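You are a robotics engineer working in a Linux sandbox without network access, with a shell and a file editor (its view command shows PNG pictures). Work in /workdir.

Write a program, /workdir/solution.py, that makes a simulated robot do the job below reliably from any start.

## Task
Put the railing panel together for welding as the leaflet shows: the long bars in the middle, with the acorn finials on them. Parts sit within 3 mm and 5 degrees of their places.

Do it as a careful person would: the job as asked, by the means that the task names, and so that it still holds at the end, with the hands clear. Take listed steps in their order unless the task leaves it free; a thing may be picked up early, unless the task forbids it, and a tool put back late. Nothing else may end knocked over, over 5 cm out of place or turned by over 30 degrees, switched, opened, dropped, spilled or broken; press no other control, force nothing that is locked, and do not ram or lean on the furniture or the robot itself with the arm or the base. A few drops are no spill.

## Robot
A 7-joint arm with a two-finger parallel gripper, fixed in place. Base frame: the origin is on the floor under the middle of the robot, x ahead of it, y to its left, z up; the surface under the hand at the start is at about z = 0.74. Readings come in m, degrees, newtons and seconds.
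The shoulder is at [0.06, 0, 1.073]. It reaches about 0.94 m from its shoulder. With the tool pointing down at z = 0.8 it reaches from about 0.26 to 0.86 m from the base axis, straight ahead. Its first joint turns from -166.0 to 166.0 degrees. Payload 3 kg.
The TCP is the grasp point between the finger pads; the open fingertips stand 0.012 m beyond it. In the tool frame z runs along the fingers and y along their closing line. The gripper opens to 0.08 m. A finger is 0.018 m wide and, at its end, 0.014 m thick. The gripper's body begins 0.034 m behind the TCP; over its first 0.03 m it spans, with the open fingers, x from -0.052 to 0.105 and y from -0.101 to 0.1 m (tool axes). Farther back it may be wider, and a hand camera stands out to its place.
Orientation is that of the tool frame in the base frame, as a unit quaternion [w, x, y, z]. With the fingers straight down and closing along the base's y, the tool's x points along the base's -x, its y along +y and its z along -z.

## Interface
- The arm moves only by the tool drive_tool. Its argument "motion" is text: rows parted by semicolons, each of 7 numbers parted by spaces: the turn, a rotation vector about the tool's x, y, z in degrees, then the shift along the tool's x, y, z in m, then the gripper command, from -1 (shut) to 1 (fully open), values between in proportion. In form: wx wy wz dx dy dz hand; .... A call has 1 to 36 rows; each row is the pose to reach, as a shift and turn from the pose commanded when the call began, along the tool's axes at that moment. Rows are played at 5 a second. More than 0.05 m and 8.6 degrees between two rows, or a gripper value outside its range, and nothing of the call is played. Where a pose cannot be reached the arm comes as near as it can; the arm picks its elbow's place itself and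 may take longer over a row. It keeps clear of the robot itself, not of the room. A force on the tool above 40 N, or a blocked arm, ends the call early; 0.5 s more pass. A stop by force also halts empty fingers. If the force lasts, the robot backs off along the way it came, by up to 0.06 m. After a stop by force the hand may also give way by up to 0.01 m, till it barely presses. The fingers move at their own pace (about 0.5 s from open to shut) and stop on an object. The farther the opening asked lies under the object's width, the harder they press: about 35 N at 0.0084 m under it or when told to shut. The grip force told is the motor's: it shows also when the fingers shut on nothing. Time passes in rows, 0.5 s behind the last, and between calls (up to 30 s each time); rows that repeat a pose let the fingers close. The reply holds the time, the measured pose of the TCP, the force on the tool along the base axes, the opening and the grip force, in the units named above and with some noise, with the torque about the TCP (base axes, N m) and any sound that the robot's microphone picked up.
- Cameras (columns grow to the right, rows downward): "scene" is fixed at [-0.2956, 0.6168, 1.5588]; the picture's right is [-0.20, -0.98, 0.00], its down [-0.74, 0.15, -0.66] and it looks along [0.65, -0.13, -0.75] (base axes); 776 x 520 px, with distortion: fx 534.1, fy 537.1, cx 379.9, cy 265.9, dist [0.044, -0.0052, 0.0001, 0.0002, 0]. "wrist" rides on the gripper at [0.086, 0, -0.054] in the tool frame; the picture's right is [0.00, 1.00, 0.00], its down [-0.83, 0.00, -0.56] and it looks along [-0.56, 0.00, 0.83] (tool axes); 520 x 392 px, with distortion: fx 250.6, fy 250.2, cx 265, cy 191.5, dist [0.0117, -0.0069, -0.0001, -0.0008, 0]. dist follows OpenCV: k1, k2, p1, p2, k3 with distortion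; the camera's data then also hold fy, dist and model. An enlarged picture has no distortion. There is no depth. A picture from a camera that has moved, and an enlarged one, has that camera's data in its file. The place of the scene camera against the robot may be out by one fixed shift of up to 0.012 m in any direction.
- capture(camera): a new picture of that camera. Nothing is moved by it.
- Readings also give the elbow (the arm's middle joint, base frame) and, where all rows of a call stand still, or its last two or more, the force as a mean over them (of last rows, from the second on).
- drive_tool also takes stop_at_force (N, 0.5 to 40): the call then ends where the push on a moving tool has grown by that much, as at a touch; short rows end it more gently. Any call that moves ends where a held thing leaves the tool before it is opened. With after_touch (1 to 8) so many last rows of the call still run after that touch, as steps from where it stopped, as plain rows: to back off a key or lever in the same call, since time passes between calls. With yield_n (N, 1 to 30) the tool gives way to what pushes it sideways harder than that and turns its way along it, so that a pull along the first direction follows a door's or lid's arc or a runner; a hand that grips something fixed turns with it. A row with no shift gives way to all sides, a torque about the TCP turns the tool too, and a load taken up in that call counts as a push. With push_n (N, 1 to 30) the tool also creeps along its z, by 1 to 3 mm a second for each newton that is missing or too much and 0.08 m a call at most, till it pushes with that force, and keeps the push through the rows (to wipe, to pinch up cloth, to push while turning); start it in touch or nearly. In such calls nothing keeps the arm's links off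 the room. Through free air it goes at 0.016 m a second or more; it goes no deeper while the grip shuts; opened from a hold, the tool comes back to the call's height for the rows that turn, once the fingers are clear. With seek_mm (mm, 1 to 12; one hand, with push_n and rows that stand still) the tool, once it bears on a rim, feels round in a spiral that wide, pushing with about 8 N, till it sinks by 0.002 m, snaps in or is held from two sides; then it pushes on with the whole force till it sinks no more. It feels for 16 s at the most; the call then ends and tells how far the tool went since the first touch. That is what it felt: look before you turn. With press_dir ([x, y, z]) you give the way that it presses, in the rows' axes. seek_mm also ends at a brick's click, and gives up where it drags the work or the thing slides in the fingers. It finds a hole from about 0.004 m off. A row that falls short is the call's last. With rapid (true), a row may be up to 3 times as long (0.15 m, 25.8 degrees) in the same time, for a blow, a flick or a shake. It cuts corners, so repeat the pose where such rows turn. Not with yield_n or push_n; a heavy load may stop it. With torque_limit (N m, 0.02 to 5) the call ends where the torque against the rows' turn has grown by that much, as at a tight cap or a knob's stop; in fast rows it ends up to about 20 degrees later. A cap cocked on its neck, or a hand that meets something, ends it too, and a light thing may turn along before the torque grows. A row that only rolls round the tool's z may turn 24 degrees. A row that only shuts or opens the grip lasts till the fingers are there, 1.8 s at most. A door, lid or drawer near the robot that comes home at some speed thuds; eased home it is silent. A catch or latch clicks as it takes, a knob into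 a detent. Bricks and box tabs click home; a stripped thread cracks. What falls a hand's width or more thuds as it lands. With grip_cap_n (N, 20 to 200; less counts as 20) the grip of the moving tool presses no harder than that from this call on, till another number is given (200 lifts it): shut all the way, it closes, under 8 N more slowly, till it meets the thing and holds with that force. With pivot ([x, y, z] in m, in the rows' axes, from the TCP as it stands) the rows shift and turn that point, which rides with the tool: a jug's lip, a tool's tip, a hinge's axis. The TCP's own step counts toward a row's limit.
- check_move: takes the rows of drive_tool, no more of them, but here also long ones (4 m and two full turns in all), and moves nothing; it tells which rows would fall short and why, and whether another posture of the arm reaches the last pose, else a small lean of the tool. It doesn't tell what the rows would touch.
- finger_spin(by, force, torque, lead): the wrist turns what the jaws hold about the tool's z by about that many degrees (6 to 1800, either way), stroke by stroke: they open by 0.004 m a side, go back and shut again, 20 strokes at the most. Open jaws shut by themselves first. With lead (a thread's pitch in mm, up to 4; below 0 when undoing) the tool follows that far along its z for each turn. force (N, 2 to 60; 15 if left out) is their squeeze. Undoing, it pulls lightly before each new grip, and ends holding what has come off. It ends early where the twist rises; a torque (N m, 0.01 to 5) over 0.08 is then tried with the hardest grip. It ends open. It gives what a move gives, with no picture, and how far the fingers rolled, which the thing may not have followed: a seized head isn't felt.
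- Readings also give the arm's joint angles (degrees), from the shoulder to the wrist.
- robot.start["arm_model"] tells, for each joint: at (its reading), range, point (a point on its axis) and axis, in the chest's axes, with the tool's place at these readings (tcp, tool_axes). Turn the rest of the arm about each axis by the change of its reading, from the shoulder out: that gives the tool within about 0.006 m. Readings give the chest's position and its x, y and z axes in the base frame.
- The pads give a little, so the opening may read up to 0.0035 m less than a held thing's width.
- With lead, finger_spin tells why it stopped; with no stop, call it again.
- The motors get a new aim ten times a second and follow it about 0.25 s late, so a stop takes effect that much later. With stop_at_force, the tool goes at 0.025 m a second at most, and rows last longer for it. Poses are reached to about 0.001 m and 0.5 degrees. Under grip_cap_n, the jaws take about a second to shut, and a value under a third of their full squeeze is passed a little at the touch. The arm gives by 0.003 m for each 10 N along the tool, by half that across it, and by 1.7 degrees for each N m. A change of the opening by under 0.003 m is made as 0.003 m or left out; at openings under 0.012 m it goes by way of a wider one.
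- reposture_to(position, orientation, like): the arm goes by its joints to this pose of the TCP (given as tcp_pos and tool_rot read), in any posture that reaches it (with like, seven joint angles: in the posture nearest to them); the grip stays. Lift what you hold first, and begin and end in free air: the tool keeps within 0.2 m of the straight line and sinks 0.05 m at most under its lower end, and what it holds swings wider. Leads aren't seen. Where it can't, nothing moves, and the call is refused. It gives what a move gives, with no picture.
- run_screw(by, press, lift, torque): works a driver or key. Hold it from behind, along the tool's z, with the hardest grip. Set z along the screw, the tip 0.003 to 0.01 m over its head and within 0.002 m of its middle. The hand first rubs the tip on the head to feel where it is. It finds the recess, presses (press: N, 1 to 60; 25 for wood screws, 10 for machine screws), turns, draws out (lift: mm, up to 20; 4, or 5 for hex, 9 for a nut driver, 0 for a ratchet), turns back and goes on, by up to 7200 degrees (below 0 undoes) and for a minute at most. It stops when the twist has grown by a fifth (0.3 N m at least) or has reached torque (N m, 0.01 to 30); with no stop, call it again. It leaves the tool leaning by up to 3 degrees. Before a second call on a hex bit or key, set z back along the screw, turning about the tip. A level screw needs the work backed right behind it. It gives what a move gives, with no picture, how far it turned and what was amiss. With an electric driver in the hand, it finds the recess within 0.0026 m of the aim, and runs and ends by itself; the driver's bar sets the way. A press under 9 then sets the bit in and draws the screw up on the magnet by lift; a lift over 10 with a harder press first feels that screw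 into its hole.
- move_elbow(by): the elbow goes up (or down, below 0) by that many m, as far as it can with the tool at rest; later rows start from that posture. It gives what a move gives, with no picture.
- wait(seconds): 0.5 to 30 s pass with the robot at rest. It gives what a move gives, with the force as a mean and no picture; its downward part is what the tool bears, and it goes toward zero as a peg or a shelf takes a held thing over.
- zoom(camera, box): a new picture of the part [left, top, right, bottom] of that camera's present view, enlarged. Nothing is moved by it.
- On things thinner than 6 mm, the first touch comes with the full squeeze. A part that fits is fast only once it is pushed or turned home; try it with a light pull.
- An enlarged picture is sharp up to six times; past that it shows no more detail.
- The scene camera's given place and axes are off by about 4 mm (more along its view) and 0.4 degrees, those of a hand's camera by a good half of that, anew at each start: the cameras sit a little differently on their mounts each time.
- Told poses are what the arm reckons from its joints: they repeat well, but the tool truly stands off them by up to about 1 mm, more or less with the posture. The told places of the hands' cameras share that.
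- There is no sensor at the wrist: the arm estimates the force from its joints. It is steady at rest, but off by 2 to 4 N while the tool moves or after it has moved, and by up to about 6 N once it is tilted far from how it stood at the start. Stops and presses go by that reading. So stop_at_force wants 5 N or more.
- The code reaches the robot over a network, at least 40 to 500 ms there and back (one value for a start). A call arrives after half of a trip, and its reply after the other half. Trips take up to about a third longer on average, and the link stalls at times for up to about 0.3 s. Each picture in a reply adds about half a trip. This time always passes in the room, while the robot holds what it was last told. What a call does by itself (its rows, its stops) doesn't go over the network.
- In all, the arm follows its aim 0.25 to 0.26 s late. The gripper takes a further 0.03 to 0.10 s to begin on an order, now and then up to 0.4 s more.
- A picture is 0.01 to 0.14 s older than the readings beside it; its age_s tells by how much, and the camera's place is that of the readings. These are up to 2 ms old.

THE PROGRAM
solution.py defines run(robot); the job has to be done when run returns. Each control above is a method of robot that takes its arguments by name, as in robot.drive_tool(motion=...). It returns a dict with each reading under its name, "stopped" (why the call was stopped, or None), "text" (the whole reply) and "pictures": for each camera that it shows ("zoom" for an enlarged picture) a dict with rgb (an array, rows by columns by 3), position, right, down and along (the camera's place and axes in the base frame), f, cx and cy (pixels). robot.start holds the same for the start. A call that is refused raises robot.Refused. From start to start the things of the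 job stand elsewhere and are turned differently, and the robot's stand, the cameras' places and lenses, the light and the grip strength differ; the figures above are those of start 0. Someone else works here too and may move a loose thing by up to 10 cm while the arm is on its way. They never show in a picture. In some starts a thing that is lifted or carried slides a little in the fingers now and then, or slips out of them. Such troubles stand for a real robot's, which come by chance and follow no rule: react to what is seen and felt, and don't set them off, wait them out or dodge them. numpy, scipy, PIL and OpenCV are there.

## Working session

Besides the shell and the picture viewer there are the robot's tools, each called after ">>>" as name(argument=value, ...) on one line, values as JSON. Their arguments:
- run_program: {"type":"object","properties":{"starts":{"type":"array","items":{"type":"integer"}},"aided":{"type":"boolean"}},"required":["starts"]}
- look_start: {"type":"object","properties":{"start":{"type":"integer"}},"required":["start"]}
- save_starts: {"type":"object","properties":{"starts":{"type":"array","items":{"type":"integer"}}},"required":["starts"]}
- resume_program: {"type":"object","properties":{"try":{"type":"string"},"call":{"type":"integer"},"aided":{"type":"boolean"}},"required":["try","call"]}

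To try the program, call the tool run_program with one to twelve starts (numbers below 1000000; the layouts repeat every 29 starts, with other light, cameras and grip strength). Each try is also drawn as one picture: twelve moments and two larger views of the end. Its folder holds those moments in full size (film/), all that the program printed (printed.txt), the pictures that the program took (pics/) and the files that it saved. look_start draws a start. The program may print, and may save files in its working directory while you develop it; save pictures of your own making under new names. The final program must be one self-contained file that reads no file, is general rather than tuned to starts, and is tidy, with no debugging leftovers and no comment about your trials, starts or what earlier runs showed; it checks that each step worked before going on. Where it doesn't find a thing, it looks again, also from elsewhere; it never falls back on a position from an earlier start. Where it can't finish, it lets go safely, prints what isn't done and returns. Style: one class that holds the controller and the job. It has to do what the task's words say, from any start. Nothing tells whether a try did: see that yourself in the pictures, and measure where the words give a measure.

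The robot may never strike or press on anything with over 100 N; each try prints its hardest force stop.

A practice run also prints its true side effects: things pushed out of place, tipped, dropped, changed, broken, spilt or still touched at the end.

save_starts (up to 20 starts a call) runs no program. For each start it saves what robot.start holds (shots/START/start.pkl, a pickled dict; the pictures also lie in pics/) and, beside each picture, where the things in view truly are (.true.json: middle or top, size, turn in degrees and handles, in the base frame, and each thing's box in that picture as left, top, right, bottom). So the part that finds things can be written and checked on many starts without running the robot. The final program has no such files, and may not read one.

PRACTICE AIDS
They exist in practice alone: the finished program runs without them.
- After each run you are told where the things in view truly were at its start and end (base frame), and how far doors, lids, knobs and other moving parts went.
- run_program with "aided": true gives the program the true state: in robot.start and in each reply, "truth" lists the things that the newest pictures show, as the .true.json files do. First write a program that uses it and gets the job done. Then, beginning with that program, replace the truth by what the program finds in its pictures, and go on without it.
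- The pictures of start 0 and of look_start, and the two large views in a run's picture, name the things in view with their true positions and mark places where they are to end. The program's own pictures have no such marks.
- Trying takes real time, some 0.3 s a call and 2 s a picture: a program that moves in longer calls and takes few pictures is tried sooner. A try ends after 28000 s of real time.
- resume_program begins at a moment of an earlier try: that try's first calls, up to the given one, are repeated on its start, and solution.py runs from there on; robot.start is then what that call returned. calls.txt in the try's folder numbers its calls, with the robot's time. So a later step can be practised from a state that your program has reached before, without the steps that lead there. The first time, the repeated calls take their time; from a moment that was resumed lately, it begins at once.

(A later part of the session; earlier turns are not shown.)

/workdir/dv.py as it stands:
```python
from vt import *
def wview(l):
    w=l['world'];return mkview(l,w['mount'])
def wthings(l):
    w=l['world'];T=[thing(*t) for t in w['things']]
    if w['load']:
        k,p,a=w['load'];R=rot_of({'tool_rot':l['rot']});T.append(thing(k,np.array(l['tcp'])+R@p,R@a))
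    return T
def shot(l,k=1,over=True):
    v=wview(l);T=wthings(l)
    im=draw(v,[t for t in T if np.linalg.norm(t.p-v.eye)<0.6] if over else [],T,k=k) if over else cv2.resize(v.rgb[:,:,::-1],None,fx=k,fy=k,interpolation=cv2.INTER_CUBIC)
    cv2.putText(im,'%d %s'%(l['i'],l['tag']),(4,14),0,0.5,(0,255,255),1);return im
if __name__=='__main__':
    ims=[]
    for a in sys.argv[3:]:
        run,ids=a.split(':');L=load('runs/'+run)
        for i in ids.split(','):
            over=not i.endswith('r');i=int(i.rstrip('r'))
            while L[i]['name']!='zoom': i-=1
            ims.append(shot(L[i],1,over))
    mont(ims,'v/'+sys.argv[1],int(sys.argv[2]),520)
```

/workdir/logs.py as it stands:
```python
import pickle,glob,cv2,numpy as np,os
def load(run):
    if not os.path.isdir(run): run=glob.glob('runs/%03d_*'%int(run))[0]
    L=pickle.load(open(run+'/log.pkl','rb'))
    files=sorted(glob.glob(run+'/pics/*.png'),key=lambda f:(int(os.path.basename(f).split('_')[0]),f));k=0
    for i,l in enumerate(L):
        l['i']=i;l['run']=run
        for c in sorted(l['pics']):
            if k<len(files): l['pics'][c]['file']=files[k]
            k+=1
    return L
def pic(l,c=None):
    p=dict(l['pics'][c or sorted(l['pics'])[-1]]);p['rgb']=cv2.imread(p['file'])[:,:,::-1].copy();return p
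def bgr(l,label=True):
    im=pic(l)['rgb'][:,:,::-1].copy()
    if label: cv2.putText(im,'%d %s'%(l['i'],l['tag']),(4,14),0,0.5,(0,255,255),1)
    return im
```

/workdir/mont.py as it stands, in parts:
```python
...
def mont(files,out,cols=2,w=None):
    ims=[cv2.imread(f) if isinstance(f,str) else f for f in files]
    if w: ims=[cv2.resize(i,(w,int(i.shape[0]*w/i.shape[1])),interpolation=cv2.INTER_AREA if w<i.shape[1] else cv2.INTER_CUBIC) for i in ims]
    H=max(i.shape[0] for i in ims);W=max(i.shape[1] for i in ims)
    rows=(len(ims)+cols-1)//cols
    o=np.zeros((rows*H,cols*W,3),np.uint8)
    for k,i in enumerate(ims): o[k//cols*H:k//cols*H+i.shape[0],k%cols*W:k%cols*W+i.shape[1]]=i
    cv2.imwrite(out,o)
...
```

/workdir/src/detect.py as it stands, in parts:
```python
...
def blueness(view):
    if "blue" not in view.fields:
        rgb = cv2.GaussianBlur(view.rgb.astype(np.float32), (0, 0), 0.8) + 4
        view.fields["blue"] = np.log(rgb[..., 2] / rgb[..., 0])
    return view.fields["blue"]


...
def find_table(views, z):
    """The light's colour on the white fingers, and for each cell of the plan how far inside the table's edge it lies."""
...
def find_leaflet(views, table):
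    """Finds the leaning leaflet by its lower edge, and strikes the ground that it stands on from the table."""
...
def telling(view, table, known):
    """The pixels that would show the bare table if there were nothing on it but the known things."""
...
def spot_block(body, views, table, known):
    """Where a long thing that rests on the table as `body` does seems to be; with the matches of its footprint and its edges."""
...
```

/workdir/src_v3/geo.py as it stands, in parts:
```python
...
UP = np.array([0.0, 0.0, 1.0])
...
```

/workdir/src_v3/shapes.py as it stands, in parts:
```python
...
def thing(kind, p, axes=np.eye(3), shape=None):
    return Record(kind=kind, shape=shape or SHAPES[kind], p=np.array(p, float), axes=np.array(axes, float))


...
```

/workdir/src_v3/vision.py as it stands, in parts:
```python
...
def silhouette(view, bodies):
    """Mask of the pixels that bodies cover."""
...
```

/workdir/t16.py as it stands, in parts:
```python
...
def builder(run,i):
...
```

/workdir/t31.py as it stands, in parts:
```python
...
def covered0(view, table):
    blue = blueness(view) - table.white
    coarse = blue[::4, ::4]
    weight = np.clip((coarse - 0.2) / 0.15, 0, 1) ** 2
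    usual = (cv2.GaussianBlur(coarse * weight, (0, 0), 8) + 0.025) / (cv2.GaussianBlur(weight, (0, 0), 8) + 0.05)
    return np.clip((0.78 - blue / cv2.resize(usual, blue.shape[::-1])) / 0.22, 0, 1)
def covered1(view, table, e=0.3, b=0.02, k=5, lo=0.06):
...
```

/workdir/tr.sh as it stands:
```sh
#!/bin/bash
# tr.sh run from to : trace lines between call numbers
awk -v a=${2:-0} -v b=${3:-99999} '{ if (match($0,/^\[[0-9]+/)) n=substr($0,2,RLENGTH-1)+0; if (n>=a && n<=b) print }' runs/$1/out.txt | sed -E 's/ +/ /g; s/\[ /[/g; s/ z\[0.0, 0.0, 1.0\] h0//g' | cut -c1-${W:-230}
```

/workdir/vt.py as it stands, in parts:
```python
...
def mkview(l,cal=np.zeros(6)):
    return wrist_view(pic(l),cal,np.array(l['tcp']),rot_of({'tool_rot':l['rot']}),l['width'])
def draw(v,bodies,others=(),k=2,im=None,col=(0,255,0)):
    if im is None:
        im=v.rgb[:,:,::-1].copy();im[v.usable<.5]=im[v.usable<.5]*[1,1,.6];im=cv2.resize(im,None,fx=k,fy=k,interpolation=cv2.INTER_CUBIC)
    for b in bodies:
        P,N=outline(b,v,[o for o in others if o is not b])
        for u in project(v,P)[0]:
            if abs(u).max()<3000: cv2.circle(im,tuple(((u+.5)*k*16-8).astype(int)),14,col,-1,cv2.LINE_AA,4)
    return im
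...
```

View /workdir/v/a.png

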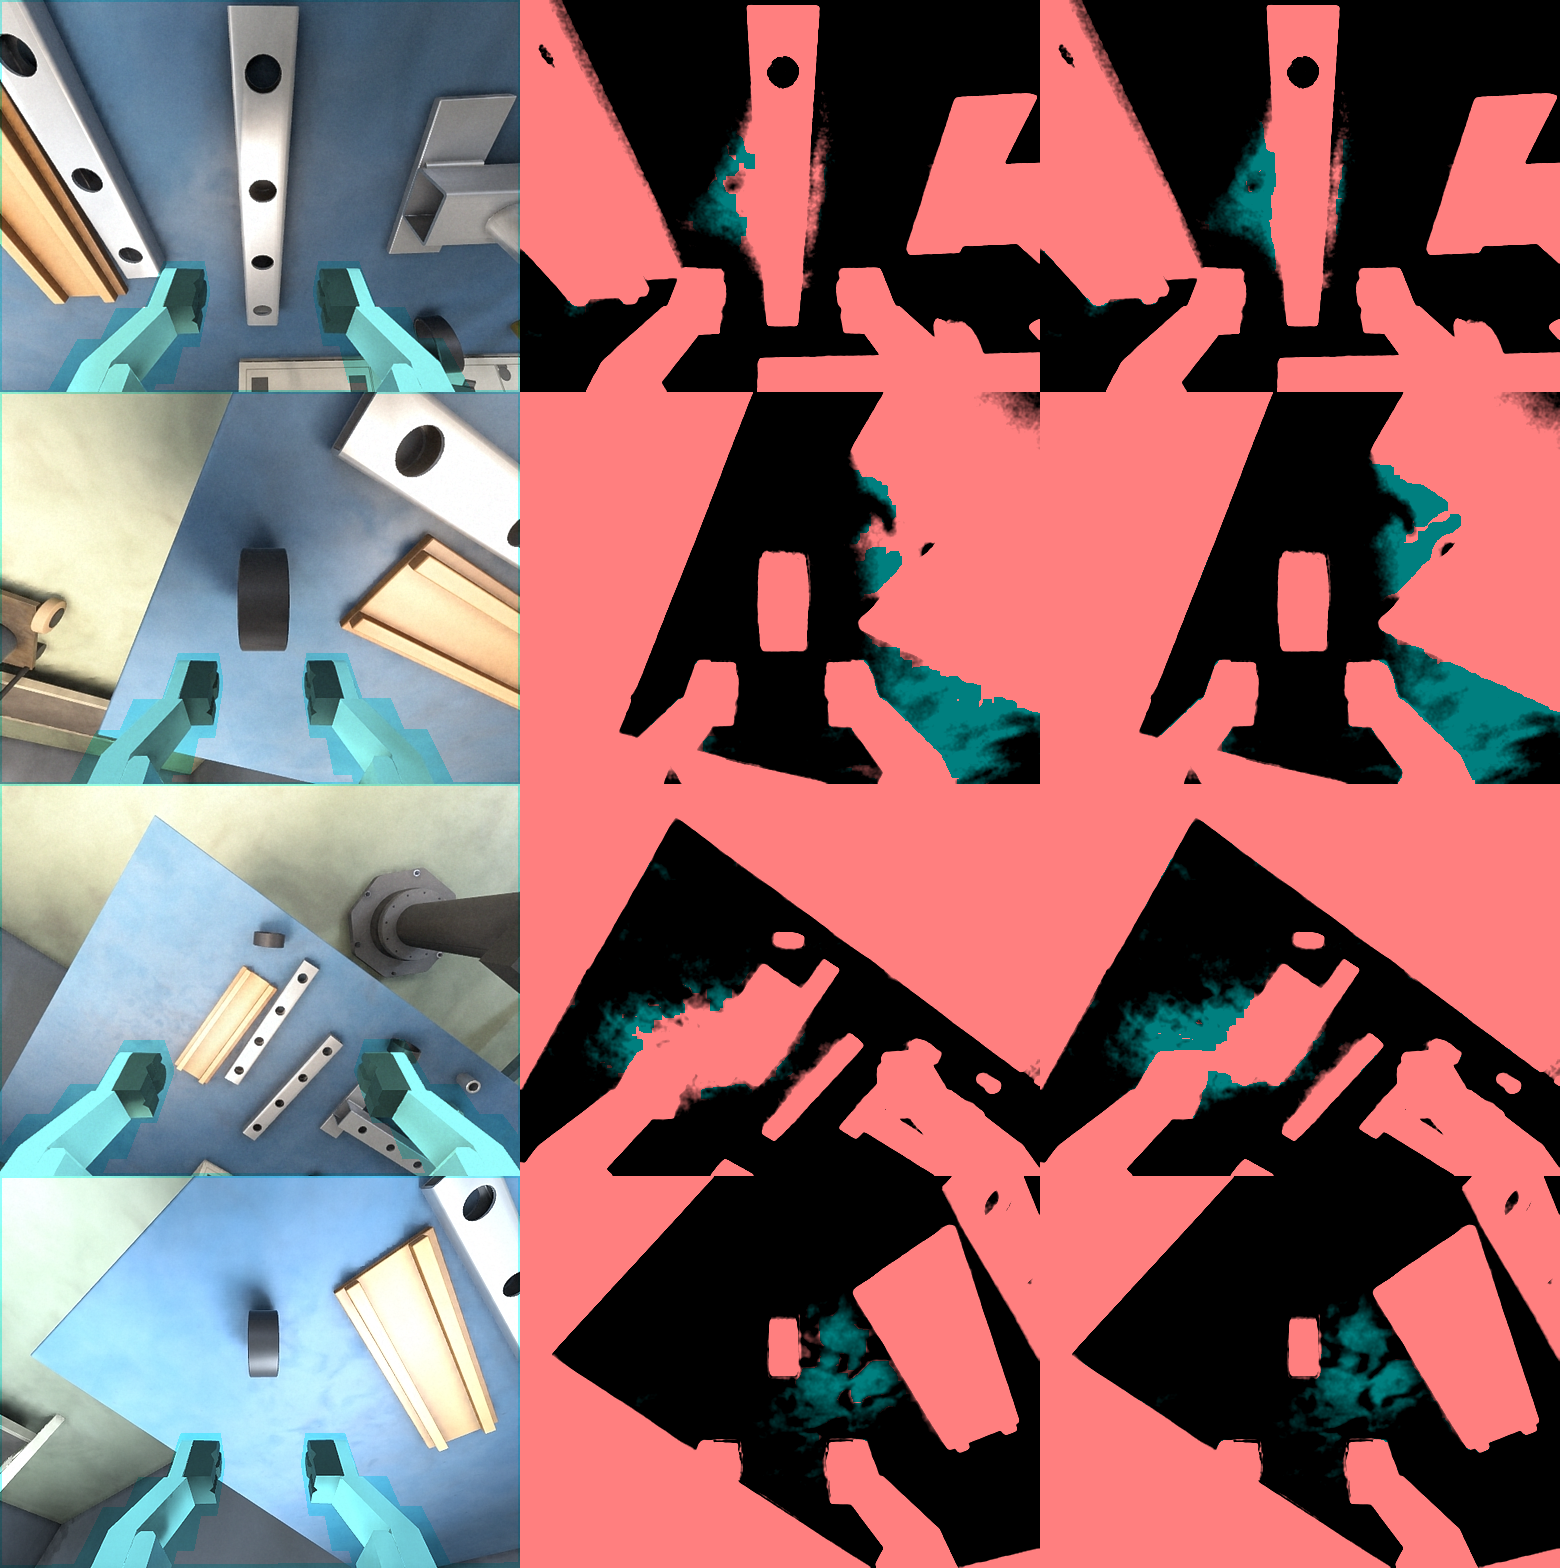

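```bash
cd /workdir && nproc && cat > t32.py <<'E'
from t31 import *
from multiprocessing import Pool
PAR=[None,(.3,.02),(.5,.03),(.6,.03),(.7,.03),(.7,.04),(.6,.03,5,.1),(.7,.025,5,.1),(.8,.03,5,.1)]
def job(run):
    cv2.setNumThreads(1)
    L=load('runs/'+run);B=builder(run,60);V=[wview(l) for l in L[:20] if l['name']=='zoom' and l['tag']=='sweep'];B.table=find_table(V,B.floor);find_leaflet(V,B.table)
    out=[]
    for l in [l for l in L if l['name']=='zoom' and l['tag'] in('pick','study')][::2][:40]:
        v=wview(l);T=wthings(l);tell=telling(v,B.table,T)
        small=[t for t in T if t.kind in('sleeve','ring','ball finial','acorn finial','rail') and t.p[2]<.77]
        sil=cv2.erode(silhouette(v,small).astype(np.uint8),np.ones((3,3)))*v.usable
        c0=covered0(v,B.table);row=[]
        for a in PAR:
            c=c0 if a is None else covered1(v,B.table,*a)
            row.append(((c*tell).sum() if l['tag']=='pick' else 0,1-((c*sil).sum()+50)/((c0*sil).sum()+50)))
        out.append((run,l['i'],row))
    return out
import glob
runs=[r.split('/')[1] for r in sorted(glob.glob('runs/009_*')+glob.glob('runs/01[01]_*'))]
with Pool(4) as p: R=sum(p.map(job,runs),[])
A=np.array([r[2] for r in R]);print(A.shape)
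for k,a in enumerate(PAR): print(a,'false mean %.0f, >3000: %d'%(A[:,k,0].mean(),(A[:,k,0]>3000).sum()),'loss mean %.4f >5%%: %d >20%%: %d'%(A[:,k,1].mean(),(A[:,k,1]>.05).sum(),(A[:,k,1]>.2).sum()))
for k in (2,6):
    print([(R[i][0],R[i][1],round(A[i,k,1],2)) for i in np.argsort(-A[:,k,1])[:8]])
    print([(R[i][0],R[i][1],round(A[i,k,0])) for i in np.argsort(-A[:,k,0])[:8]])
E
time python t32.py
```

```text
2
(668, 9, 2)
None false mean 120, >3000: 8 loss mean 0.0000 >5%: 0 >20%: 0
(0.3, 0.02) false mean 101, >3000: 5 loss mean 0.0012 >5%: 7 >20%: 1
(0.5, 0.03) false mean 89, >3000: 4 loss mean 0.0045 >5%: 12 >20%: 7
(0.6, 0.03) false mean 75, >3000: 3 loss mean 0.0064 >5%: 18 >20%: 8
(0.7, 0.03) false mean 71, >3000: 3 loss mean 0.0096 >5%: 26 >20%: 10
(0.7, 0.04) false mean 68, >3000: 3 loss mean 0.0111 >5%: 31 >20%: 11
(0.6, 0.03, 5, 0.1) false mean 77, >3000: 3 loss mean 0.0064 >5%: 18 >20%: 8
(0.7, 0.025, 5, 0.1) false mean 74, >3000: 3 loss mean 0.0089 >5%: 23 >20%: 10
(0.8, 0.03, 5, 0.1) false mean 69, >3000: 3 loss mean 0.0152 >5%: 37 >20%: 14
[('010_start35', 403, np.float64(0.33)), ('010_start36', 67, np.float64(0.32)), ('010_start35', 465, np.float64(0.31)), ('010_start35', 331, np.float64(0.3)), ('010_start35', 303, np.float64(0.29)), ('010_start35', 433, np.float64(0.28)), ('010_start35', 361, np.float64(0.28)), ('009_start2', 316, np.float64(0.15))]
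[('009_start3', 177, 5195), ('011_start40', 65, 4201), ('011_start40', 127, 4182), ('010_start35', 185, 3579), ('011_start40', 45, 2422), ('011_start42', 363, 2156), ('011_start42', 415, 1876), ('011_start37', 189, 1551)]
[('010_start35', 403, np.float64(0.36)), ('010_start35', 465, np.float64(0.33)), ('010_start35', 331, np.float64(0.33)), ('010_start36', 67, np.float64(0.32)), ('010_start29', 64, np.float64(0.31)), ('010_start35', 303, np.float64(0.29)), ('010_start35', 433, np.float64(0.28)), ('010_start35', 361, np.float64(0.28))]
[('011_start40', 65, 4194), ('011_start40', 127, 4173), ('010_start35', 185, 3570), ('011_start40', 45, 2403), ('011_start37', 189, 1548), ('011_start37', 387, 1255), ('011_start42', 363, 1227), ('010_start33', 109, 1158)]
real	1m14.404s
user	2m24.167s
sys	0m2.230s
```

```bash
cd /workdir && cat > t33.py <<'E'
from t31 import *
ims=[]
for run,i in (('010_start35',403),('010_start36',67),('009_start2',316),('009_start3',177),('010_start35',185),('011_start42',363)):
    L=load('runs/'+run);l=L[i];v=wview(l);T=Record(white=l['world']['white'])
    c0=covered0(v,T)*.5;c1=covered1(v,T,.5,.03)
    ims+=[draw(v,[],k=1),(np.dstack([c0,c0,c1])*255).astype(np.uint8)]
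mont(ims,'v/a.png',4,390)
E
python t33.py
```

```text
(no output)
```

View /workdir/v/a.png

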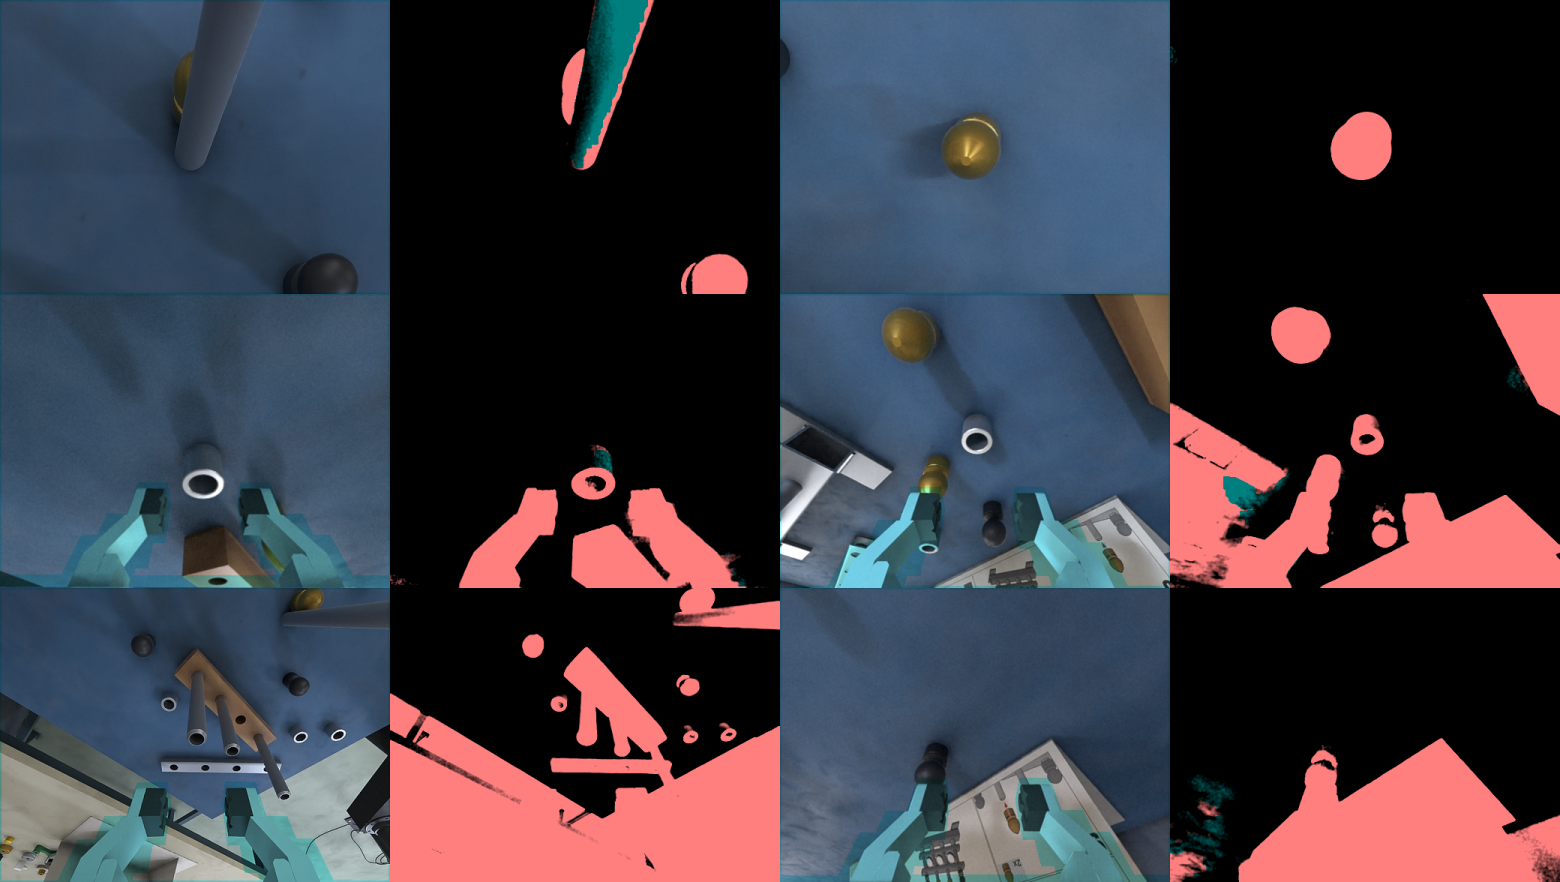

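```bash
cd /workdir && cat > t34.py <<'E'
from t16 import *
import glob
for run in [r.split('/')[1] for r in sorted(glob.glob('runs/011_*'))]+['010_start35','010_start30','009_start1']:
    L=load('runs/'+run);j=[l['i'] for l in L if l['tag']=='pick'][0];B=builder(run,j)
    V=[mkview(l,B.mount) for l in L[:j] if l['name']=='zoom' and l['tag']=='sweep']
    B.table=find_table(V,B.floor);fx=find_leaflet(V,B.table);res=[]
    for kind in('tray','rack'):
        b,m,s=spot_block(thing(kind,UP*B.floor),V,B.table,fx+[B.base]);res.append((kind,(b.p[:2]*1e3).round(),round(m,2),round(s,2)))
    print(run,res,[b.kind for b in B.fixtures])
E
python t34.py
```

```text
011_start37 [('tray', array([841.,  50.]), 0.54, 0.72), ('rack', array([320., 612.]), 0.6, 0.67)] ['leaflet', 'tray', 'rack']
011_start38 [('tray', array([ 530., -512.]), 0.95, 0.82), ('rack', array([ 523., -501.]), 0.74, 0.61)] ['leaflet', 'tray', 'rack']
011_start39 [('tray', array([665., 156.]), 0.94, 0.77), ('rack', array([658., 149.]), 0.75, 0.47)] ['leaflet', 'tray', 'rack', 'unknown', 'unknown', 'unknown']
011_start40 [('tray', array([570., 317.]), 0.49, 0.37), ('rack', array([560., 305.]), 0.65, 0.76)] ['leaflet', 'rack', 'unknown', 'unknown', 'unknown', 'unknown']
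011_start42 [('tray', array([  49., -630.]), 0.94, 0.71), ('rack', array([  44., -624.]), 0.73, 0.53)] ['leaflet', 'tray', 'rack']
011_start43 [('tray', array([ 481., -410.]), 0.95, 0.8), ('rack', array([ 472., -409.]), 0.73, 0.46)] ['leaflet', 'tray', 'rack']
010_start35 [('tray', array([735.,  85.]), 0.94, 0.79), ('rack', array([735.,  71.]), 0.73, 0.71)] ['leaflet', 'tray', 'rack']
010_start30 [('tray', array([771.,  49.]), 0.93, 0.79), ('rack', array([768.,  37.]), 0.76, 0.67)] ['leaflet', 'tray', 'rack']
009_start1 [('tray', array([771.,  49.]), 0.94, 0.71), ('rack', array([758.,  51.]), 0.75, 0.56)] ['leaflet', 'tray', 'rack']
```

```bash
cd /workdir && cat > t35.py <<'E'
from t16 import *
import glob
for run in [r.split('/')[1] for r in sorted(glob.glob('runs/011_*'))]+['010_start35','010_start30','009_start1','010_start33','009_start4']:
    L=load('runs/'+run);j=[l['i'] for l in L if l['tag']=='pick'][0];B=builder(run,j)
    tray=[thing(*t) for l in L if 'world' in l for t in l['world']['things'] if t[0]=='tray'][0]
    V=[mkview(l,B.mount) for l in L[:j] if l['name']=='zoom' and l['tag']=='sweep']
    B.table=find_table(V,B.floor);s=run
    for nm,bs in (('tray',[tray]),('rail',[b for b in B.loose if b.kind=='rail']),('base',[B.base])):
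        x=np.concatenate([(blueness(v)-B.table.white)[cv2.erode(silhouette(v,bs).astype(np.uint8),np.ones((5,5)))*v.usable>0] for v in V])
        s+='  %s %s'%(nm,np.percentile(x,[5,50,95]).round(2))
    print(s,round(B.table.white,2))
E
python t35.py
```

```text
011_start37  tray [-0.59 -0.41 -0.06]  rail [-0.06  0.03  0.25]  base [0.01 0.04 0.15] 0.06
011_start38  tray [-0.74 -0.57 -0.4 ]  rail [-0.03 -0.01  0.26]  base [-0.01  0.01  0.12] 0.05
011_start39  tray [-0.64 -0.58 -0.52]  rail [0.02 0.03 0.23]  base [-0.06  0.04  0.19] 0.06
011_start40  tray [-0.76 -0.46 -0.15]  rail [-0.06 -0.01  0.14]  base [-0.02  0.01  0.09] -0.02
011_start42  tray [-0.66 -0.59 -0.46]  rail [-0.01  0.02  0.17]  base [-0.02  0.01  0.17] 0.0
011_start43  tray [-0.7  -0.61 -0.54]  rail [-0.03  0.03  0.22]  base [-0.01  0.03  0.15] 0.03
010_start35  tray [-0.65 -0.57 -0.53]  rail [0.02 0.07 0.26]  base [0.03 0.07 0.21] 0.04
010_start30  tray [-0.68 -0.53 -0.43]  rail [-0.04  0.01  0.25]  base [0.01 0.05 0.16] 0.08
009_start1  tray [-0.66 -0.59 -0.55]  rail [0.01 0.04 0.14]  base [0.01 0.03 0.17] -0.03
010_start33  tray [-0.57 -0.47 -0.39]  rail [-0.01  0.01  0.12]  base [0.   0.02 0.07] 0.03
009_start4  tray [-0.66 -0.58 -0.54]  rail [0.01 0.03 0.21]  base [0.01 0.03 0.08] -0.02
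```

```bash
cd /workdir && grep -n "Setback" runs/011_start38/out.txt | head -3; n=$(grep -n "Setback" runs/011_start38/out.txt | head -1 | cut -d: -f1); sed -n "$((n-12)),$((n+10))p" runs/011_start38/out.txt | sed -E 's/ +/ /g; s/\[ /[/g; s/ z\[0.0, 0.0, 1.0\] h0//g' | cut -c1-240; sed -n 1,12p runs/011_start38/out.txt | cut -c1-330 | tail -3; grep -A1 survey runs/011_start38/out.txt | head -2; cat show.py
```

```text
132:Setback: the ring slipped out of the fingers.
137:Setback: no ring is to be seen.
143:Setback: no ring is to be seen.
[330 691s] load [0. -0.1 0.5] [-0.4 0.1 0. ] True 0.93
[330 691s] base [-0.1 -0.1 -0.2] -0.00 tips [0. 0. 0.] [0.74, 0.7, 0.0]
[333 694s] load [0.1 0.2 -0.6] [-0.3 0.2 0.1] True 0.94
[333 694s] base [-0.1 -0. 0.1] 0.01 tips [0. 0. 0.] [0.85, 0.67, 0.0]
[333 694s] release [199.8 -10.3 0.7] 0.003 0.0111
[335 703s] feel True [-0.2 0.4 -0.2] [2.2, 1.6, -0.9]
[341 714s] misfit ring 0.31 [0.66, 0.66] [-0.1 -0.4 0.8] [0. -0. -0.7]
[341 714s] ===== ring 0.066
[341 714s] pick ring [664.3 -637.9 764. ] z[-0.79, 0.61, 0.0] h142 att [142.3 -33. -5. ] grip [-3. 0. 13.] rel [241.4 -33. -0. ] 0.003 0
[347 732s] feel True [-0.3 0.3 0.1] [0.9, 0.2, 1.5]
[349 735s] gripped 0.0476 [0.93, 0.93, 0.87, 0.87]
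[349 735s] set down ring [656.8 -326. 764. ] z[0.48, 0.88, 0.0] h61
Setback: the ring slipped out of the fingers.
[374 796s] misfit ring inf [0.17, 0.22] [0. -8. -0.1] [0. -0. 0.4]
[374 796s] survey cpu 96 missing {'ring': 1} ['leaflet', 'tray', 'rack'] base [494.9 -130.1 740.4] z[0.0, 0.0, 1.0] h20
 rail 455 -413; acorn 562 64; ball 550 295; acorn 692 112; ball 747 162
[374 796s] ===== ring 0.066
Setback: no ring is to be seen.
[397 849s] misfit ring inf [0.13, 0.22] [2.2 -7.6 0.6] [-0. 0. 0.5]
[397 849s] survey cpu 103 missing {'ring': 1} ['leaflet', 'tray', 'rack'] base [495.2 -130.1 740. ] z[0.0, 0.0, 1.0] h20
 rail 455 -413; acorn 562 64; ball 550 295; acorn 692 112; ball 747 162
[397 849s] ===== ring 0.066
[481 1067s] ledges ring [] 70 [0.4, 0.4, 0.41, 0.42]
[68 159s] study [387.  87. 755.]  ['sleeve [386.1  89.5 752.5] z[0.0, 0.0, 1.0] h0'] [0.79]
[72 166s] study [549. 138. 755.]  ['sleeve [549.  140.1 752.5] z[0.0, 0.0, 1.0] h0'] [0.77]
[76 173s] study [693. 111. 755.]  ['acorn finial [691.9 112.  764.5] z[0.0, 0.0, 1.0] h0'] [0.82]
[88 199s] survey cpu 33 missing {} ['leaflet', 'tray', 'rack'] base [ 495.1 -130.3  740.5] z[0.0, 0.0, 1.0] h20
      short 485 254; long  535 254; short 585 254; long  635 254; rail 597 -320; rail 455 -413; ring 681 -398; ring 429 -291; acorn 562 64; sleev 633 191; ball  550 295; sleev 419 156; sleev 386 90; sleev 549 140; acorn 692 112; ball  747 162; ring 664 -638
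import sys; from logs import *
L=load(sys.argv[1])
for i in range(int(sys.argv[2]),int(sys.argv[3])+1):
    l=L[i];r=l['reply'];a=dict(l['args']);m=a.pop('motion',None)
    if l['name']=='zoom': print(i,'zoom',a['box']);continue
    rows=m.split(';') if m else []
    print(i,l['name'],l['tag'],a,len(rows),rows[-1] if rows else '','\n    ',r.get('time_s'),r.get('tcp_pos'),r.get('ft_force'),r.get('width'),r.get('stopped'))
```

```bash
cd /workdir && python show.py runs/011_start38 346 354 | cut -c1-200; python - <<'E'
from logs import *
L=load('runs/011_start38')
for i in range(348,354): print(i,L[i]['reply'].get('text','')[:420].replace('\n',' | '))
E
python dv.py a.png 3 011_start38:344,346,356r,358r,360r,362r
```

```text
346 zoom [0, 0, 520, 392]
347 drive_tool pick {'stop_at_force': 9} 11  -0.28714 0.05913 -0.35085 0.02523 -0.00378 0.03933 0.60000 
     731.6 [0.6534, -0.6296, 0.7671] [0.9, 0.2, 1.5] 0.0637 None
348 drive_tool pick {} 1 0.00000 0.00000 0.00000 0.00000 0.00000 0.00000 -1.00000 
     733.3 [0.6536, -0.6294, 0.767] [1.1, -0.5, 1.9] 0.0476 None
349 drive_tool pick {} 4  0.00000 0.00000 0.00000 -0.01899 0.00305 -0.02924 -1.00000 
     734.9 [0.6539, -0.6296, 0.8023] [0.6, 0.7, -0.7] 0.0476 None
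350 drive_tool set_down {} 25  -50.51002 4.26914 -84.52786 0.14737 0.23257 -0.10170 -1.00000 
     737.8 [0.66, -0.5051, 0.8387] [1.3, 1.1, 0.1] 0.0 stopped in row 11: the held thing left the tool; the commanded pose is now the measured one
351 drive_tool clear_hand {} 1 0.00000 0.00000 0.00000 0.00000 0.00000 0.00000 0.00000 
     739.1 [0.6599, -0.5053, 0.8386] [1.7, 1.5, -0.1] 0.04 None
352 drive_tool clear_hand {} 4  0.00000 0.00000 0.00000 0.00007 0.00012 -0.03000 0.00000 
     740.6 [0.6596, -0.5054, 0.8687] [0.9, 1.2, -1.6] 0.04 None
353 drive_tool sweep {} 20  17.59080 17.30135 -89.05239 -0.01044 0.44455 -0.19958 0.00000 
     745.4 [0.717, -0.0649, 1.07] [1.9, -1.3, 1.5] 0.04 None
354 zoom [0, 0, 520, 392]
348 time_s: 733.3 | tcp_pos: [0.6536, -0.6294, 0.767] | tool_rot: [0.282, 0.317, 0.904, -0.052] | ft_force: [1.1, -0.5, 1.9] | mean force: [0.94, -0.28, 1.75] | torque: [0.1, -0.03, -0.12] | width: 0.0476 | finger_force: 38.5 | joint angles: [-38.5, 79.1, -16.5, 46.9, 47.3, 27.7, -35.7] | elbow: [0.3001, -0.2212, 1.055] | joints allow a turn about the tool's z of: [160.0, -200.0] | chest position: [0.0002, -0.0001, 1.073] | chest axes: [[1.0, 0
349 time_s: 734.9 | tcp_pos: [0.6539, -0.6296, 0.8023] | tool_rot: [0.282, 0.317, 0.904, -0.052] | ft_force: [0.6, 0.7, -0.7] | torque: [0.03, 0.07, -0.16] | width: 0.0476 | finger_force: 38.7 | joint angles: [-37.6, 73.3, -16.8, 52.4, 47.2, 28.3, -36.1] | elbow: [0.303, -0.2169, 1.0881] | joints allow a turn about the tool's z of: [160.0, -200.0] | chest position: [0.0002, -0.0001, 1.073] | chest axes: [[1.0, 0.0, 0.0], [0.0, 1.0, 0.0], [0.0
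350 time_s: 737.8 | tcp_pos: [0.66, -0.5051, 0.8387] | tool_rot: [-0.001, 0.052, 0.999, 0.002] | ft_force: [1.3, 1.1, 0.1] | torque: [-0.06, 0.12, 0.09] | width: 0.0 | finger_force: 30.5 | joint angles: [-26.2, 65.2, -26.5, 54.4, 26.5, 65.6, -43.7] | elbow: [0.3289, -0.1729, 1.139] | joints allow a turn about the tool's z of: [170.0, -180.0] | chest position: [0.0001, -0.0001, 1.073] | chest axes: [[1.0, 0.0, 0.0001], [0.0, 1.0, 0.0], [-0.000
351 time_s: 739.1 | tcp_pos: [0.6599, -0.5053, 0.8386] | tool_rot: [-0.001, 0.052, 0.999, 0.002] | ft_force: [1.7, 1.5, -0.1] | mean force: [1.65, 1.44, -0.09] | torque: [-0.12, 0.2, 0.04] | width: 0.04 | finger_force: 0.1 | joint angles: [-26.2, 65.2, -26.4, 54.4, 26.5, 65.6, -43.7] | elbow: [0.3289, -0.1729, 1.139] | joints allow a turn about the tool's z of: [170.0, -180.0] | chest position: [0.0002, -0.0001, 1.073] | chest axes: [[1.0, 0.0,
352 time_s: 740.6 | tcp_pos: [0.6596, -0.5054, 0.8687] | tool_rot: [-0.001, 0.052, 0.999, 0.002] | ft_force: [0.9, 1.2, -1.6] | torque: [-0.13, 0.02, 0.1] | width: 0.04 | finger_force: 0.1 | joint angles: [-26.0, 62.5, -26.8, 54.8, 25.7, 67.8, -43.5] | elbow: [0.3258, -0.171, 1.1539] | joints allow a turn about the tool's z of: [170.0, -180.0] | chest position: [0.0002, -0.0001, 1.073] | chest axes: [[1.0, 0.0, 0.0], [0.0, 1.0, 0.0], [0.0, 0.
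353 time_s: 745.4 | tcp_pos: [0.717, -0.0649, 1.07] | tool_rot: [-0.138, -0.659, 0.728, -0.129] | ft_force: [1.9, -1.3, 1.5] | torque: [0.11, 0.26, -0.1] | width: 0.04 | finger_force: 0.1 | joint angles: [13.3, 21.5, -15.8, 91.7, -17.2, 69.7, -79.5] | elbow: [0.25, 0.0222, 1.3381] | joints allow a turn about the tool's z of: [230.0, -130.0] | chest position: [0.0002, -0.0001, 1.073] | chest axes: [[1.0, 0.0001, 0.0], [-0.0001, 1.0, 0.0], [0.0
```

View /workdir/v/a.png

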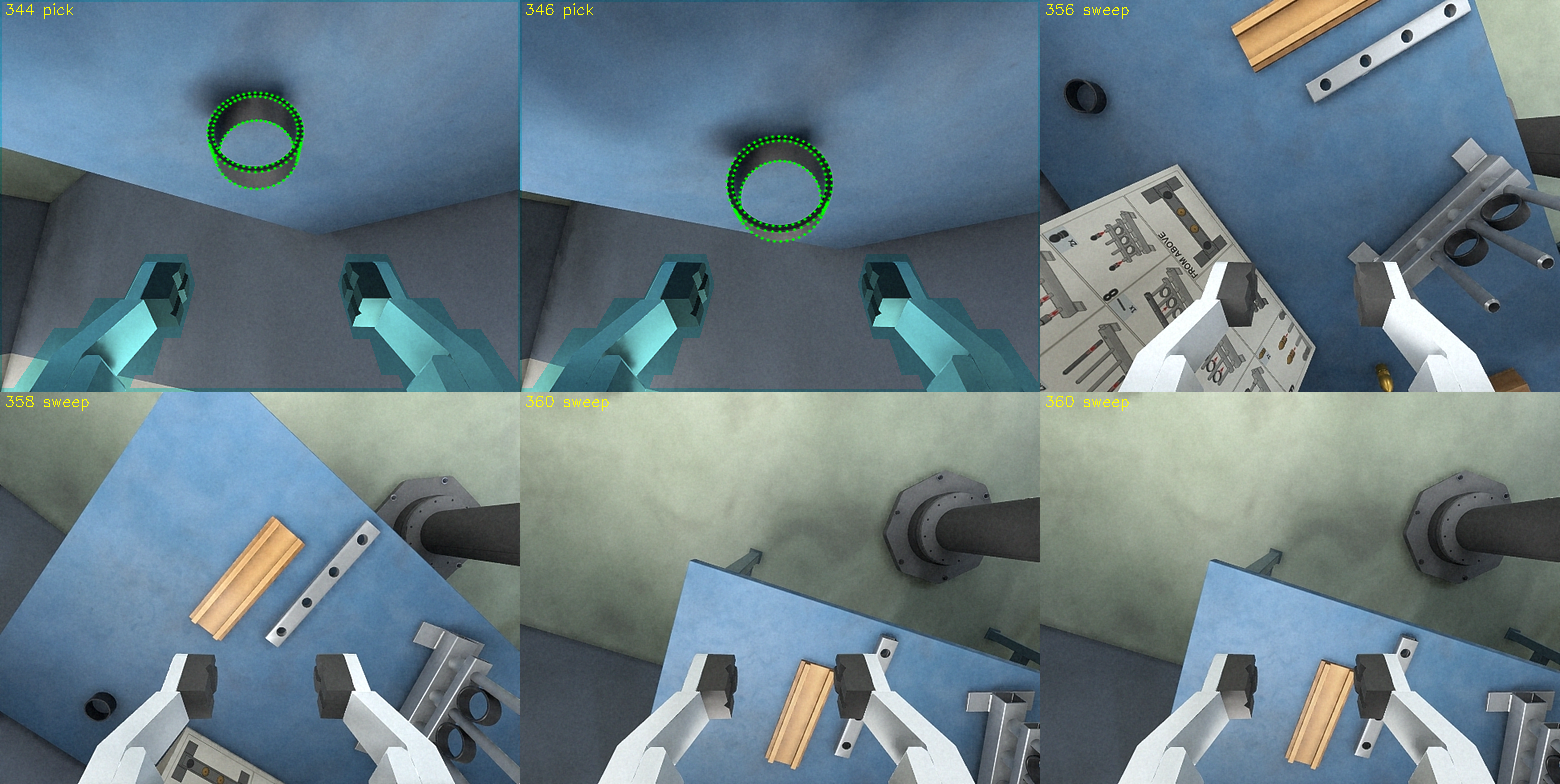

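```bash
cd /workdir && for r in 009_start0 009_start1 009_start2 009_start3 009_start4 009_start5 011_start37 011_start39 011_start42 011_start43; do echo "== $r"; grep -B6 -E "Setback: .*(slipped|not seen|no ring)" runs/$r/out.txt | grep -E "pick|gripped|Setback|set down|load|feel|release|misfit" | sed -E 's/ +/ /g; s/\[ /[/g; s/ z\[0.0, 0.0, 1.0\] h0//g' | cut -c1-170 | tail -14; done
```

```text
== 009_start0
[343 673s] release [143.9 0.1 0.1] 0.003 0.0056
[345 679s] feel True [0.5 0.2 0.4] [1.5, 0.6, -1.7]
Setback: the rail sits askew in the fingers.
Setback: the base is not to be seen.
Setback: the base is not to be seen.
Setback: the base is not to be seen.
Setback: the rail slipped out of the fingers.
== 009_start1
Setback: the short bar slipped out of the fingers.
[342 674s] release [180.2 4.6 0.5] 0.003 0.0023
[344 682s] feel True [-0.2 0.4 -0.3] [1.0, -1.2, -0.6]
[350 693s] misfit ring 0.38 0.56 [-0.8 0.5 0.6] [0. 0. 0.3]
[350 693s] pick rail [835.7 220. 748.4] z[0.0, 0.0, 1.0] h28 att [207.9 -15. -0. ] grip [0. 0. 10.] rel [-73.3 -15. -0. ] 0.012 0
[356 705s] feel True [-0. 0.3 -0.4] [-0.5, -0.3, 0.5]
Setback: the rail slipped out of the fingers.
[388 775s] gripped 0.0296 [0.89, 0.82]
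[388 775s] set down rail [538.7 144.3 749.1] z[0.0, 0.0, 1.0] h107
[392 782s] load [1. 0.2 -0.7] [0.2 -0.1 0. ] 0.88
[395 788s] feel False [0.7 0.4 2. ] [1.2, -1.0, -2.2]
[397 791s] pick rail [538.7 144.3 749.1] z[0.0, 0.0, 1.0] h107 att [-73.2 0. -0. ] grip [0. 0. 10.] rel [0.3 0. -0. ] 0.003 0.005
[402 798s] feel True [0.2 0.5 -0.3] [0.2, -1.0, -0.8]
Setback: the rail slipped out of the fingers.
== 009_start2
== 009_start3
== 009_start4
== 009_start5
[241 425s] misfit sleeve 0.27 0.8 [-0.4 0.1 0.7] [0.1 0.1 0. ]
[241 425s] pick rail [560.9 198.4 746. ] z[0.0, 0.0, 1.0] h25 att [205.1 0. -0. ] grip [0. 0. 10.] rel [-44.8 0. -0. ] 0.012 0.087
[248 438s] feel True [0.4 -0.5 -0.2] [-0.3, -0.6, 3.0]
[250 441s] gripped 0.0297 [0.85, 0.86]
Setback: the rail slipped out of the fingers.
[278 502s] pick rail [538.1 338.1 746.6] z[0.0, 0.0, 1.0] h38 att [217.8 0. -0. ] grip [0. 0. 10.] rel [-44.9 0. -0. ] 0.012 0.087
[284 514s] feel True [-0.1 0.2 -0. ] [0.8, -0.3, 3.7]
Setback: the rail slipped out of the fingers.
== 011_start37
[472 918s] gripped 0.0483 [0.87, 0.87, 0.84, 0.84]
[472 918s] set down ring [457. 552.1 763.8] z[-0.81, 0.58, 0.0] h144
[475 925s] load [1.2 -0.2 0.7] [0.3 -0.7 -0.1] True 0.58
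[478 931s] feel False [0. -0.2 1.4] [0.0, 0.4, -0.5]
[480 933s] pick ring [457. 552.1 763.8] z[-0.81, 0.58, 0.0] h144 att [234.3 -0. -0. ] grip [-13. -29.5 0. ] rel [234.3 5. 0. ] 0.006 0.006
[485 942s] feel True [0. 0.5 -0.1] [0.8, 0.0, 0.2]
Setback: the ring slipped out of the fingers.
== 011_start39
[315 649s] load [-0.8 0. 3. ] [0.5 0.1 -0. ] True 0.77
[315 649s] release [46.9 -10.1 -0.5] 0.003 0.0103
[317 658s] feel True [0.2 -0.2 -0.7] [-2.7, -1.4, -0.4]
[323 668s] misfit ring 0.3 [0.62, 0.63] [0.8 0.2 0.2] [-0. -0. 0.1]
Setback: no ring is to be seen.
[469 969s] load [0.7 0.6 -0.4] [0.3 -0.7 -0. ] True 0.75
[469 969s] release [1.2 1.4 -0.3] 0.012 0
[471 976s] feel False [0.4 0.7 2.1] [-3.2, 0.0, 0.2]
[477 985s] misfit acorn finial inf [0.19, 0.22] [-2.6 -1.6 0.2] [1. -0.4 -0. ]
Setback: the acorn finial is not seen at its place.
== 011_start42
[445 857s] feel True [0.1 -0.8 3.2] [0.6, -0.3, 6.7]
[451 865s] misfit acorn finial 0.45 [0.85, 0.85] [0.3 -0.7 1.1] [0. -0. 0.]
[451 865s] pick acorn finial [575.1 -185. 764.3] att [135. 0. -0.] grip [-0. -0. -6.5] rel [64.5 0. -0. ] 0.012 0
[457 877s] feel True [0.2 -0.2 -0. ] [2.3, -1.2, 2.1]
[459 879s] gripped 0.0232 [0.88, 0.88, 0.87, 0.87]
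Setback: the acorn finial slipped out of the fingers.
== 011_start43
[345 663s] release [214.4 -15.3 0.1] 0.006 0.0108
[347 671s] feel True [-0.1 0.3 -0.2] [-0.2, 1.6, 0.9]
[353 680s] misfit ring 0.35 [0.81, 0.8] [0.5 0.3 0.9] [-0. -0. -0.1]
[353 680s] pick ring [313.5 -392.4 764.1] z[0.86, 0.5, 0.0] h30 att [120.3 10. -0. ] grip [-13. -29.5 0. ] rel [214.4 5. 0. ] 0.003 0.003
[360 695s] feel True [-0.4 -0.3 -0.4] [-0.4, -0.3, 0.9]
Setback: the ring slipped out of the fingers.
```

```bash
cd /workdir && python - <<'E'
from logs import *
for run,ids in (('011_start37',range(483,488)),('011_start43',range(358,364)),('011_start42',range(458,463))):
    L=load('runs/'+run);print(run)
    for i in ids:
        r=L[i]['reply'];m=L[i]['args'].get('motion','')
        print('  ',i,L[i]['name'],L[i]['tag'],len(m.split(';')),r.get('time_s'),r.get('tcp_pos'),r.get('width'),r.get('finger_force'),r.get('stopped'),r.get('sound'))
E
W=200 ./tr.sh 011_start37 455 530 | grep -v "^ "; W=200 ./tr.sh 011_start43 353 400; python dv.py a.png 3 011_start37:482,484 011_start43:357,359
```

```text
011_start37
   483 drive_tool pick 5 940.0 [0.4668, 0.5665, 0.807] 0.0362 0.0 None None
   484 zoom pick 1 None None None None None None
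   485 drive_tool pick 4 941.8 [0.4661, 0.5669, 0.7932] 0.0362 0.1 None None
   486 drive_tool pick 1 942.8 [0.466, 0.5669, 0.7934] 0.0195 31.4 None None
   487 drive_tool pick 4 944.0 [0.4654, 0.5665, 0.8282] 0.0 23.7 stopped in row 4: the held thing left the tool; the commanded pose is now the measured one None
011_start43
   358 drive_tool pick 5 692.8 [0.3227, -0.408, 0.8085] 0.0357 0.1 None None
   359 zoom pick 1 None None None None None None
   360 drive_tool pick 5 695.0 [0.3225, -0.4086, 0.7905] 0.0357 0.1 None None
   361 drive_tool pick 1 696.3 [0.3224, -0.4087, 0.7906] 0.0198 27.7 None None
   362 drive_tool pick 4 697.5 [0.323, -0.4081, 0.8256] 0.0 21.6 stopped in row 4: the held thing left the tool; the commanded pose is now the measured one None
   363 drive_tool clear_hand 1 698.6 [0.323, -0.4082, 0.8255] 0.04 0.0 None None
011_start42
   458 drive_tool pick 1 877.7 [0.576, -0.1858, 0.7576] 0.0234 25.1 None None
   459 drive_tool pick 4 879.1 [0.5757, -0.1856, 0.7929] 0.0232 25.1 None None
   460 drive_tool line_up 17 881.3 [0.4788, -0.3088, 0.8225] 0.0 17.7 stopped in row 8: the held thing left the tool; the commanded pose is now the measured one None
   461 drive_tool clear_hand 1 882.4 [0.4793, -0.3089, 0.8221] 0.04 0.0 None None
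   462 drive_tool clear_hand 4 883.9 [0.479, -0.3088, 0.8525] 0.04 0.0 None None
[456 884s] load [0. 0. -0.] [0. 0.5 -0. ] True 0.94
[456 884s] base [-0. -0. 0.2] -0.02 tips [0. 0. 0.] [0.77, 0.64, 0.0]
[456 884s] release [234.4 -11.3 -0.3] 0.006 0.0124
[458 891s] feel True [0.5 0.3 -0.1] [0.3, -1.0, -1.7]
[464 901s] misfit ring 0.3 [0.71, 0.71] [-0.7 0.3 0.4] [-0. 0. -0.4]
[464 901s] ===== ring 0.066
[464 901s] pick ring [894. 237. 763.8] z[0.91, 0.42, 0.0] h25 att [21.2 30.2 -6.1] grip [6.9 0. 4. ] rel [-35.7 30. 0. ] 0.012 0
[470 915s] feel True [0.2 -0.5 0.8] [2.4, 0.2, 0.2]
[472 918s] gripped 0.0483 [0.87, 0.87, 0.84, 0.84]
[472 918s] set down ring [457. 552.1 763.8] z[-0.81, 0.58, 0.0] h144
[475 925s] load [1.2 -0.2 0.7] [0.3 -0.7 -0.1] True 0.58
[478 931s] feel False [0. -0.2 1.4] [0.0, 0.4, -0.5]
[480 933s] pick ring [457. 552.1 763.8] z[-0.81, 0.58, 0.0] h144 att [234.3 -0. -0. ] grip [-13. -29.5 0. ] rel [234.3 5. 0. ] 0.006 0.006
[485 942s] feel True [0. 0.5 -0.1] [0.8, 0.0, 0.2]
Setback: the ring slipped out of the fingers.
[507 986s] study [495. 516. 754.8] ['ring [497.2 536.6 749.8]'] [0.69]
[511 1000s] study [747. -135. 754.8] [] []
[515 1007s] study [816. -165. 754.8] [] []
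[515 1007s] survey cpu 150 missing {} ['leaflet', 'tray', 'rack'] base [622.1 328.4 739.8] z[0.0, 0.0, 1.0] h54
[515 1007s] ===== ring 0.066
[515 1007s] pick ring [497.2 536.6 749.8] att [-15. 57. -0.] grip [-3. 0. 13.] rel [9.3 -33. -0. ] 0.003 0
[521 1023s] feel True [0.4 0.1 -0.3] [-0.2, -0.5, 0.8]
[523 1026s] gripped 0.048 [0.82, 0.82, 0.84, 0.84]
[523 1026s] set down ring [456.9 552.2 763.8] z[-0.99, -0.16, 0.0] h-171
[526 1030s] load [-1.7 0.3 1.7] [0.1 1.9 0. ] True 0.84
[526 1030s] set down ring [456.9 552.2 763.8] z[-0.81, 0.58, 0.0] h144
[526 1030s] set down ring [456.9 552.2 763.8] z[0.81, -0.58, 0.0] h-36
[526 1030s] set down ring [456.9 552.2 763.8] z[-0.99, -0.16, 0.0] h-171
[526 1030s] set down ring [456.9 552.2 763.8] z[-0.16, 0.99, 0.0] h99
[530 1041s] load [-0.1 0.2 0.3] [-0.1 0.6 -0. ] True 0.72
[353 680s] misfit ring 0.35 [0.81, 0.8] [0.5 0.3 0.9] [-0. -0. -0.1]
[353 680s] ===== ring 0.066
[353 680s] pick ring [313.5 -392.4 764.1] z[0.86, 0.5, 0.0] h30 att [120.3 10. -0. ] grip [-13. -29.5 0. ] rel [214.4 5. 0. ] 0.003 0.003
[360 695s] feel True [-0.4 -0.3 -0.4] [-0.4, -0.3, 0.9]
Setback: the ring slipped out of the fingers.
[385 756s] study [315. -396. 755.1] ['ring [317.7 -403.5 764.1] z[0.86, 0.51, 0.0] h30'] [0.82]
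[385 756s] survey cpu 83 missing {} ['leaflet', 'tray', 'rack'] base [441.3 -142.4 740.1] z[0.0, 0.0, 1.0] h34
 rail 414 -314; ball 639 -65; acorn 633 15; ball 555 151; acorn 431 212; ring 318 -404
[385 756s] ===== ring 0.066
[385 756s] pick ring [317.7 -403.5 764.1] z[0.86, 0.51, 0.0] h30 att [120.5 5. -0. ] grip [-13. -29.5 0. ] rel [214.4 5. 0. ] 0.003 0.003
[391 769s] feel True [-0.2 -0.2 0.3] [-1.1, -0.2, 0.0]
[393 772s] gripped 0.0198 [0.98, 0.98, 0.98, 0.98]
[397 778s] load [0.8 -0.1 0.4] [-0.4 0.3 0.1] True 0.86
[397 778s] base [-0.2 0.1 -0.6] 0.03 tips [0. 0. 0.] [0.78, 0.7, 0.0]
[397 778s] release [214.5 4.7 0.4] 0.006 0.0052
[399 786s] feel True [0. -0.3 -0.1] [-1.5, -0.7, 0.5]
```

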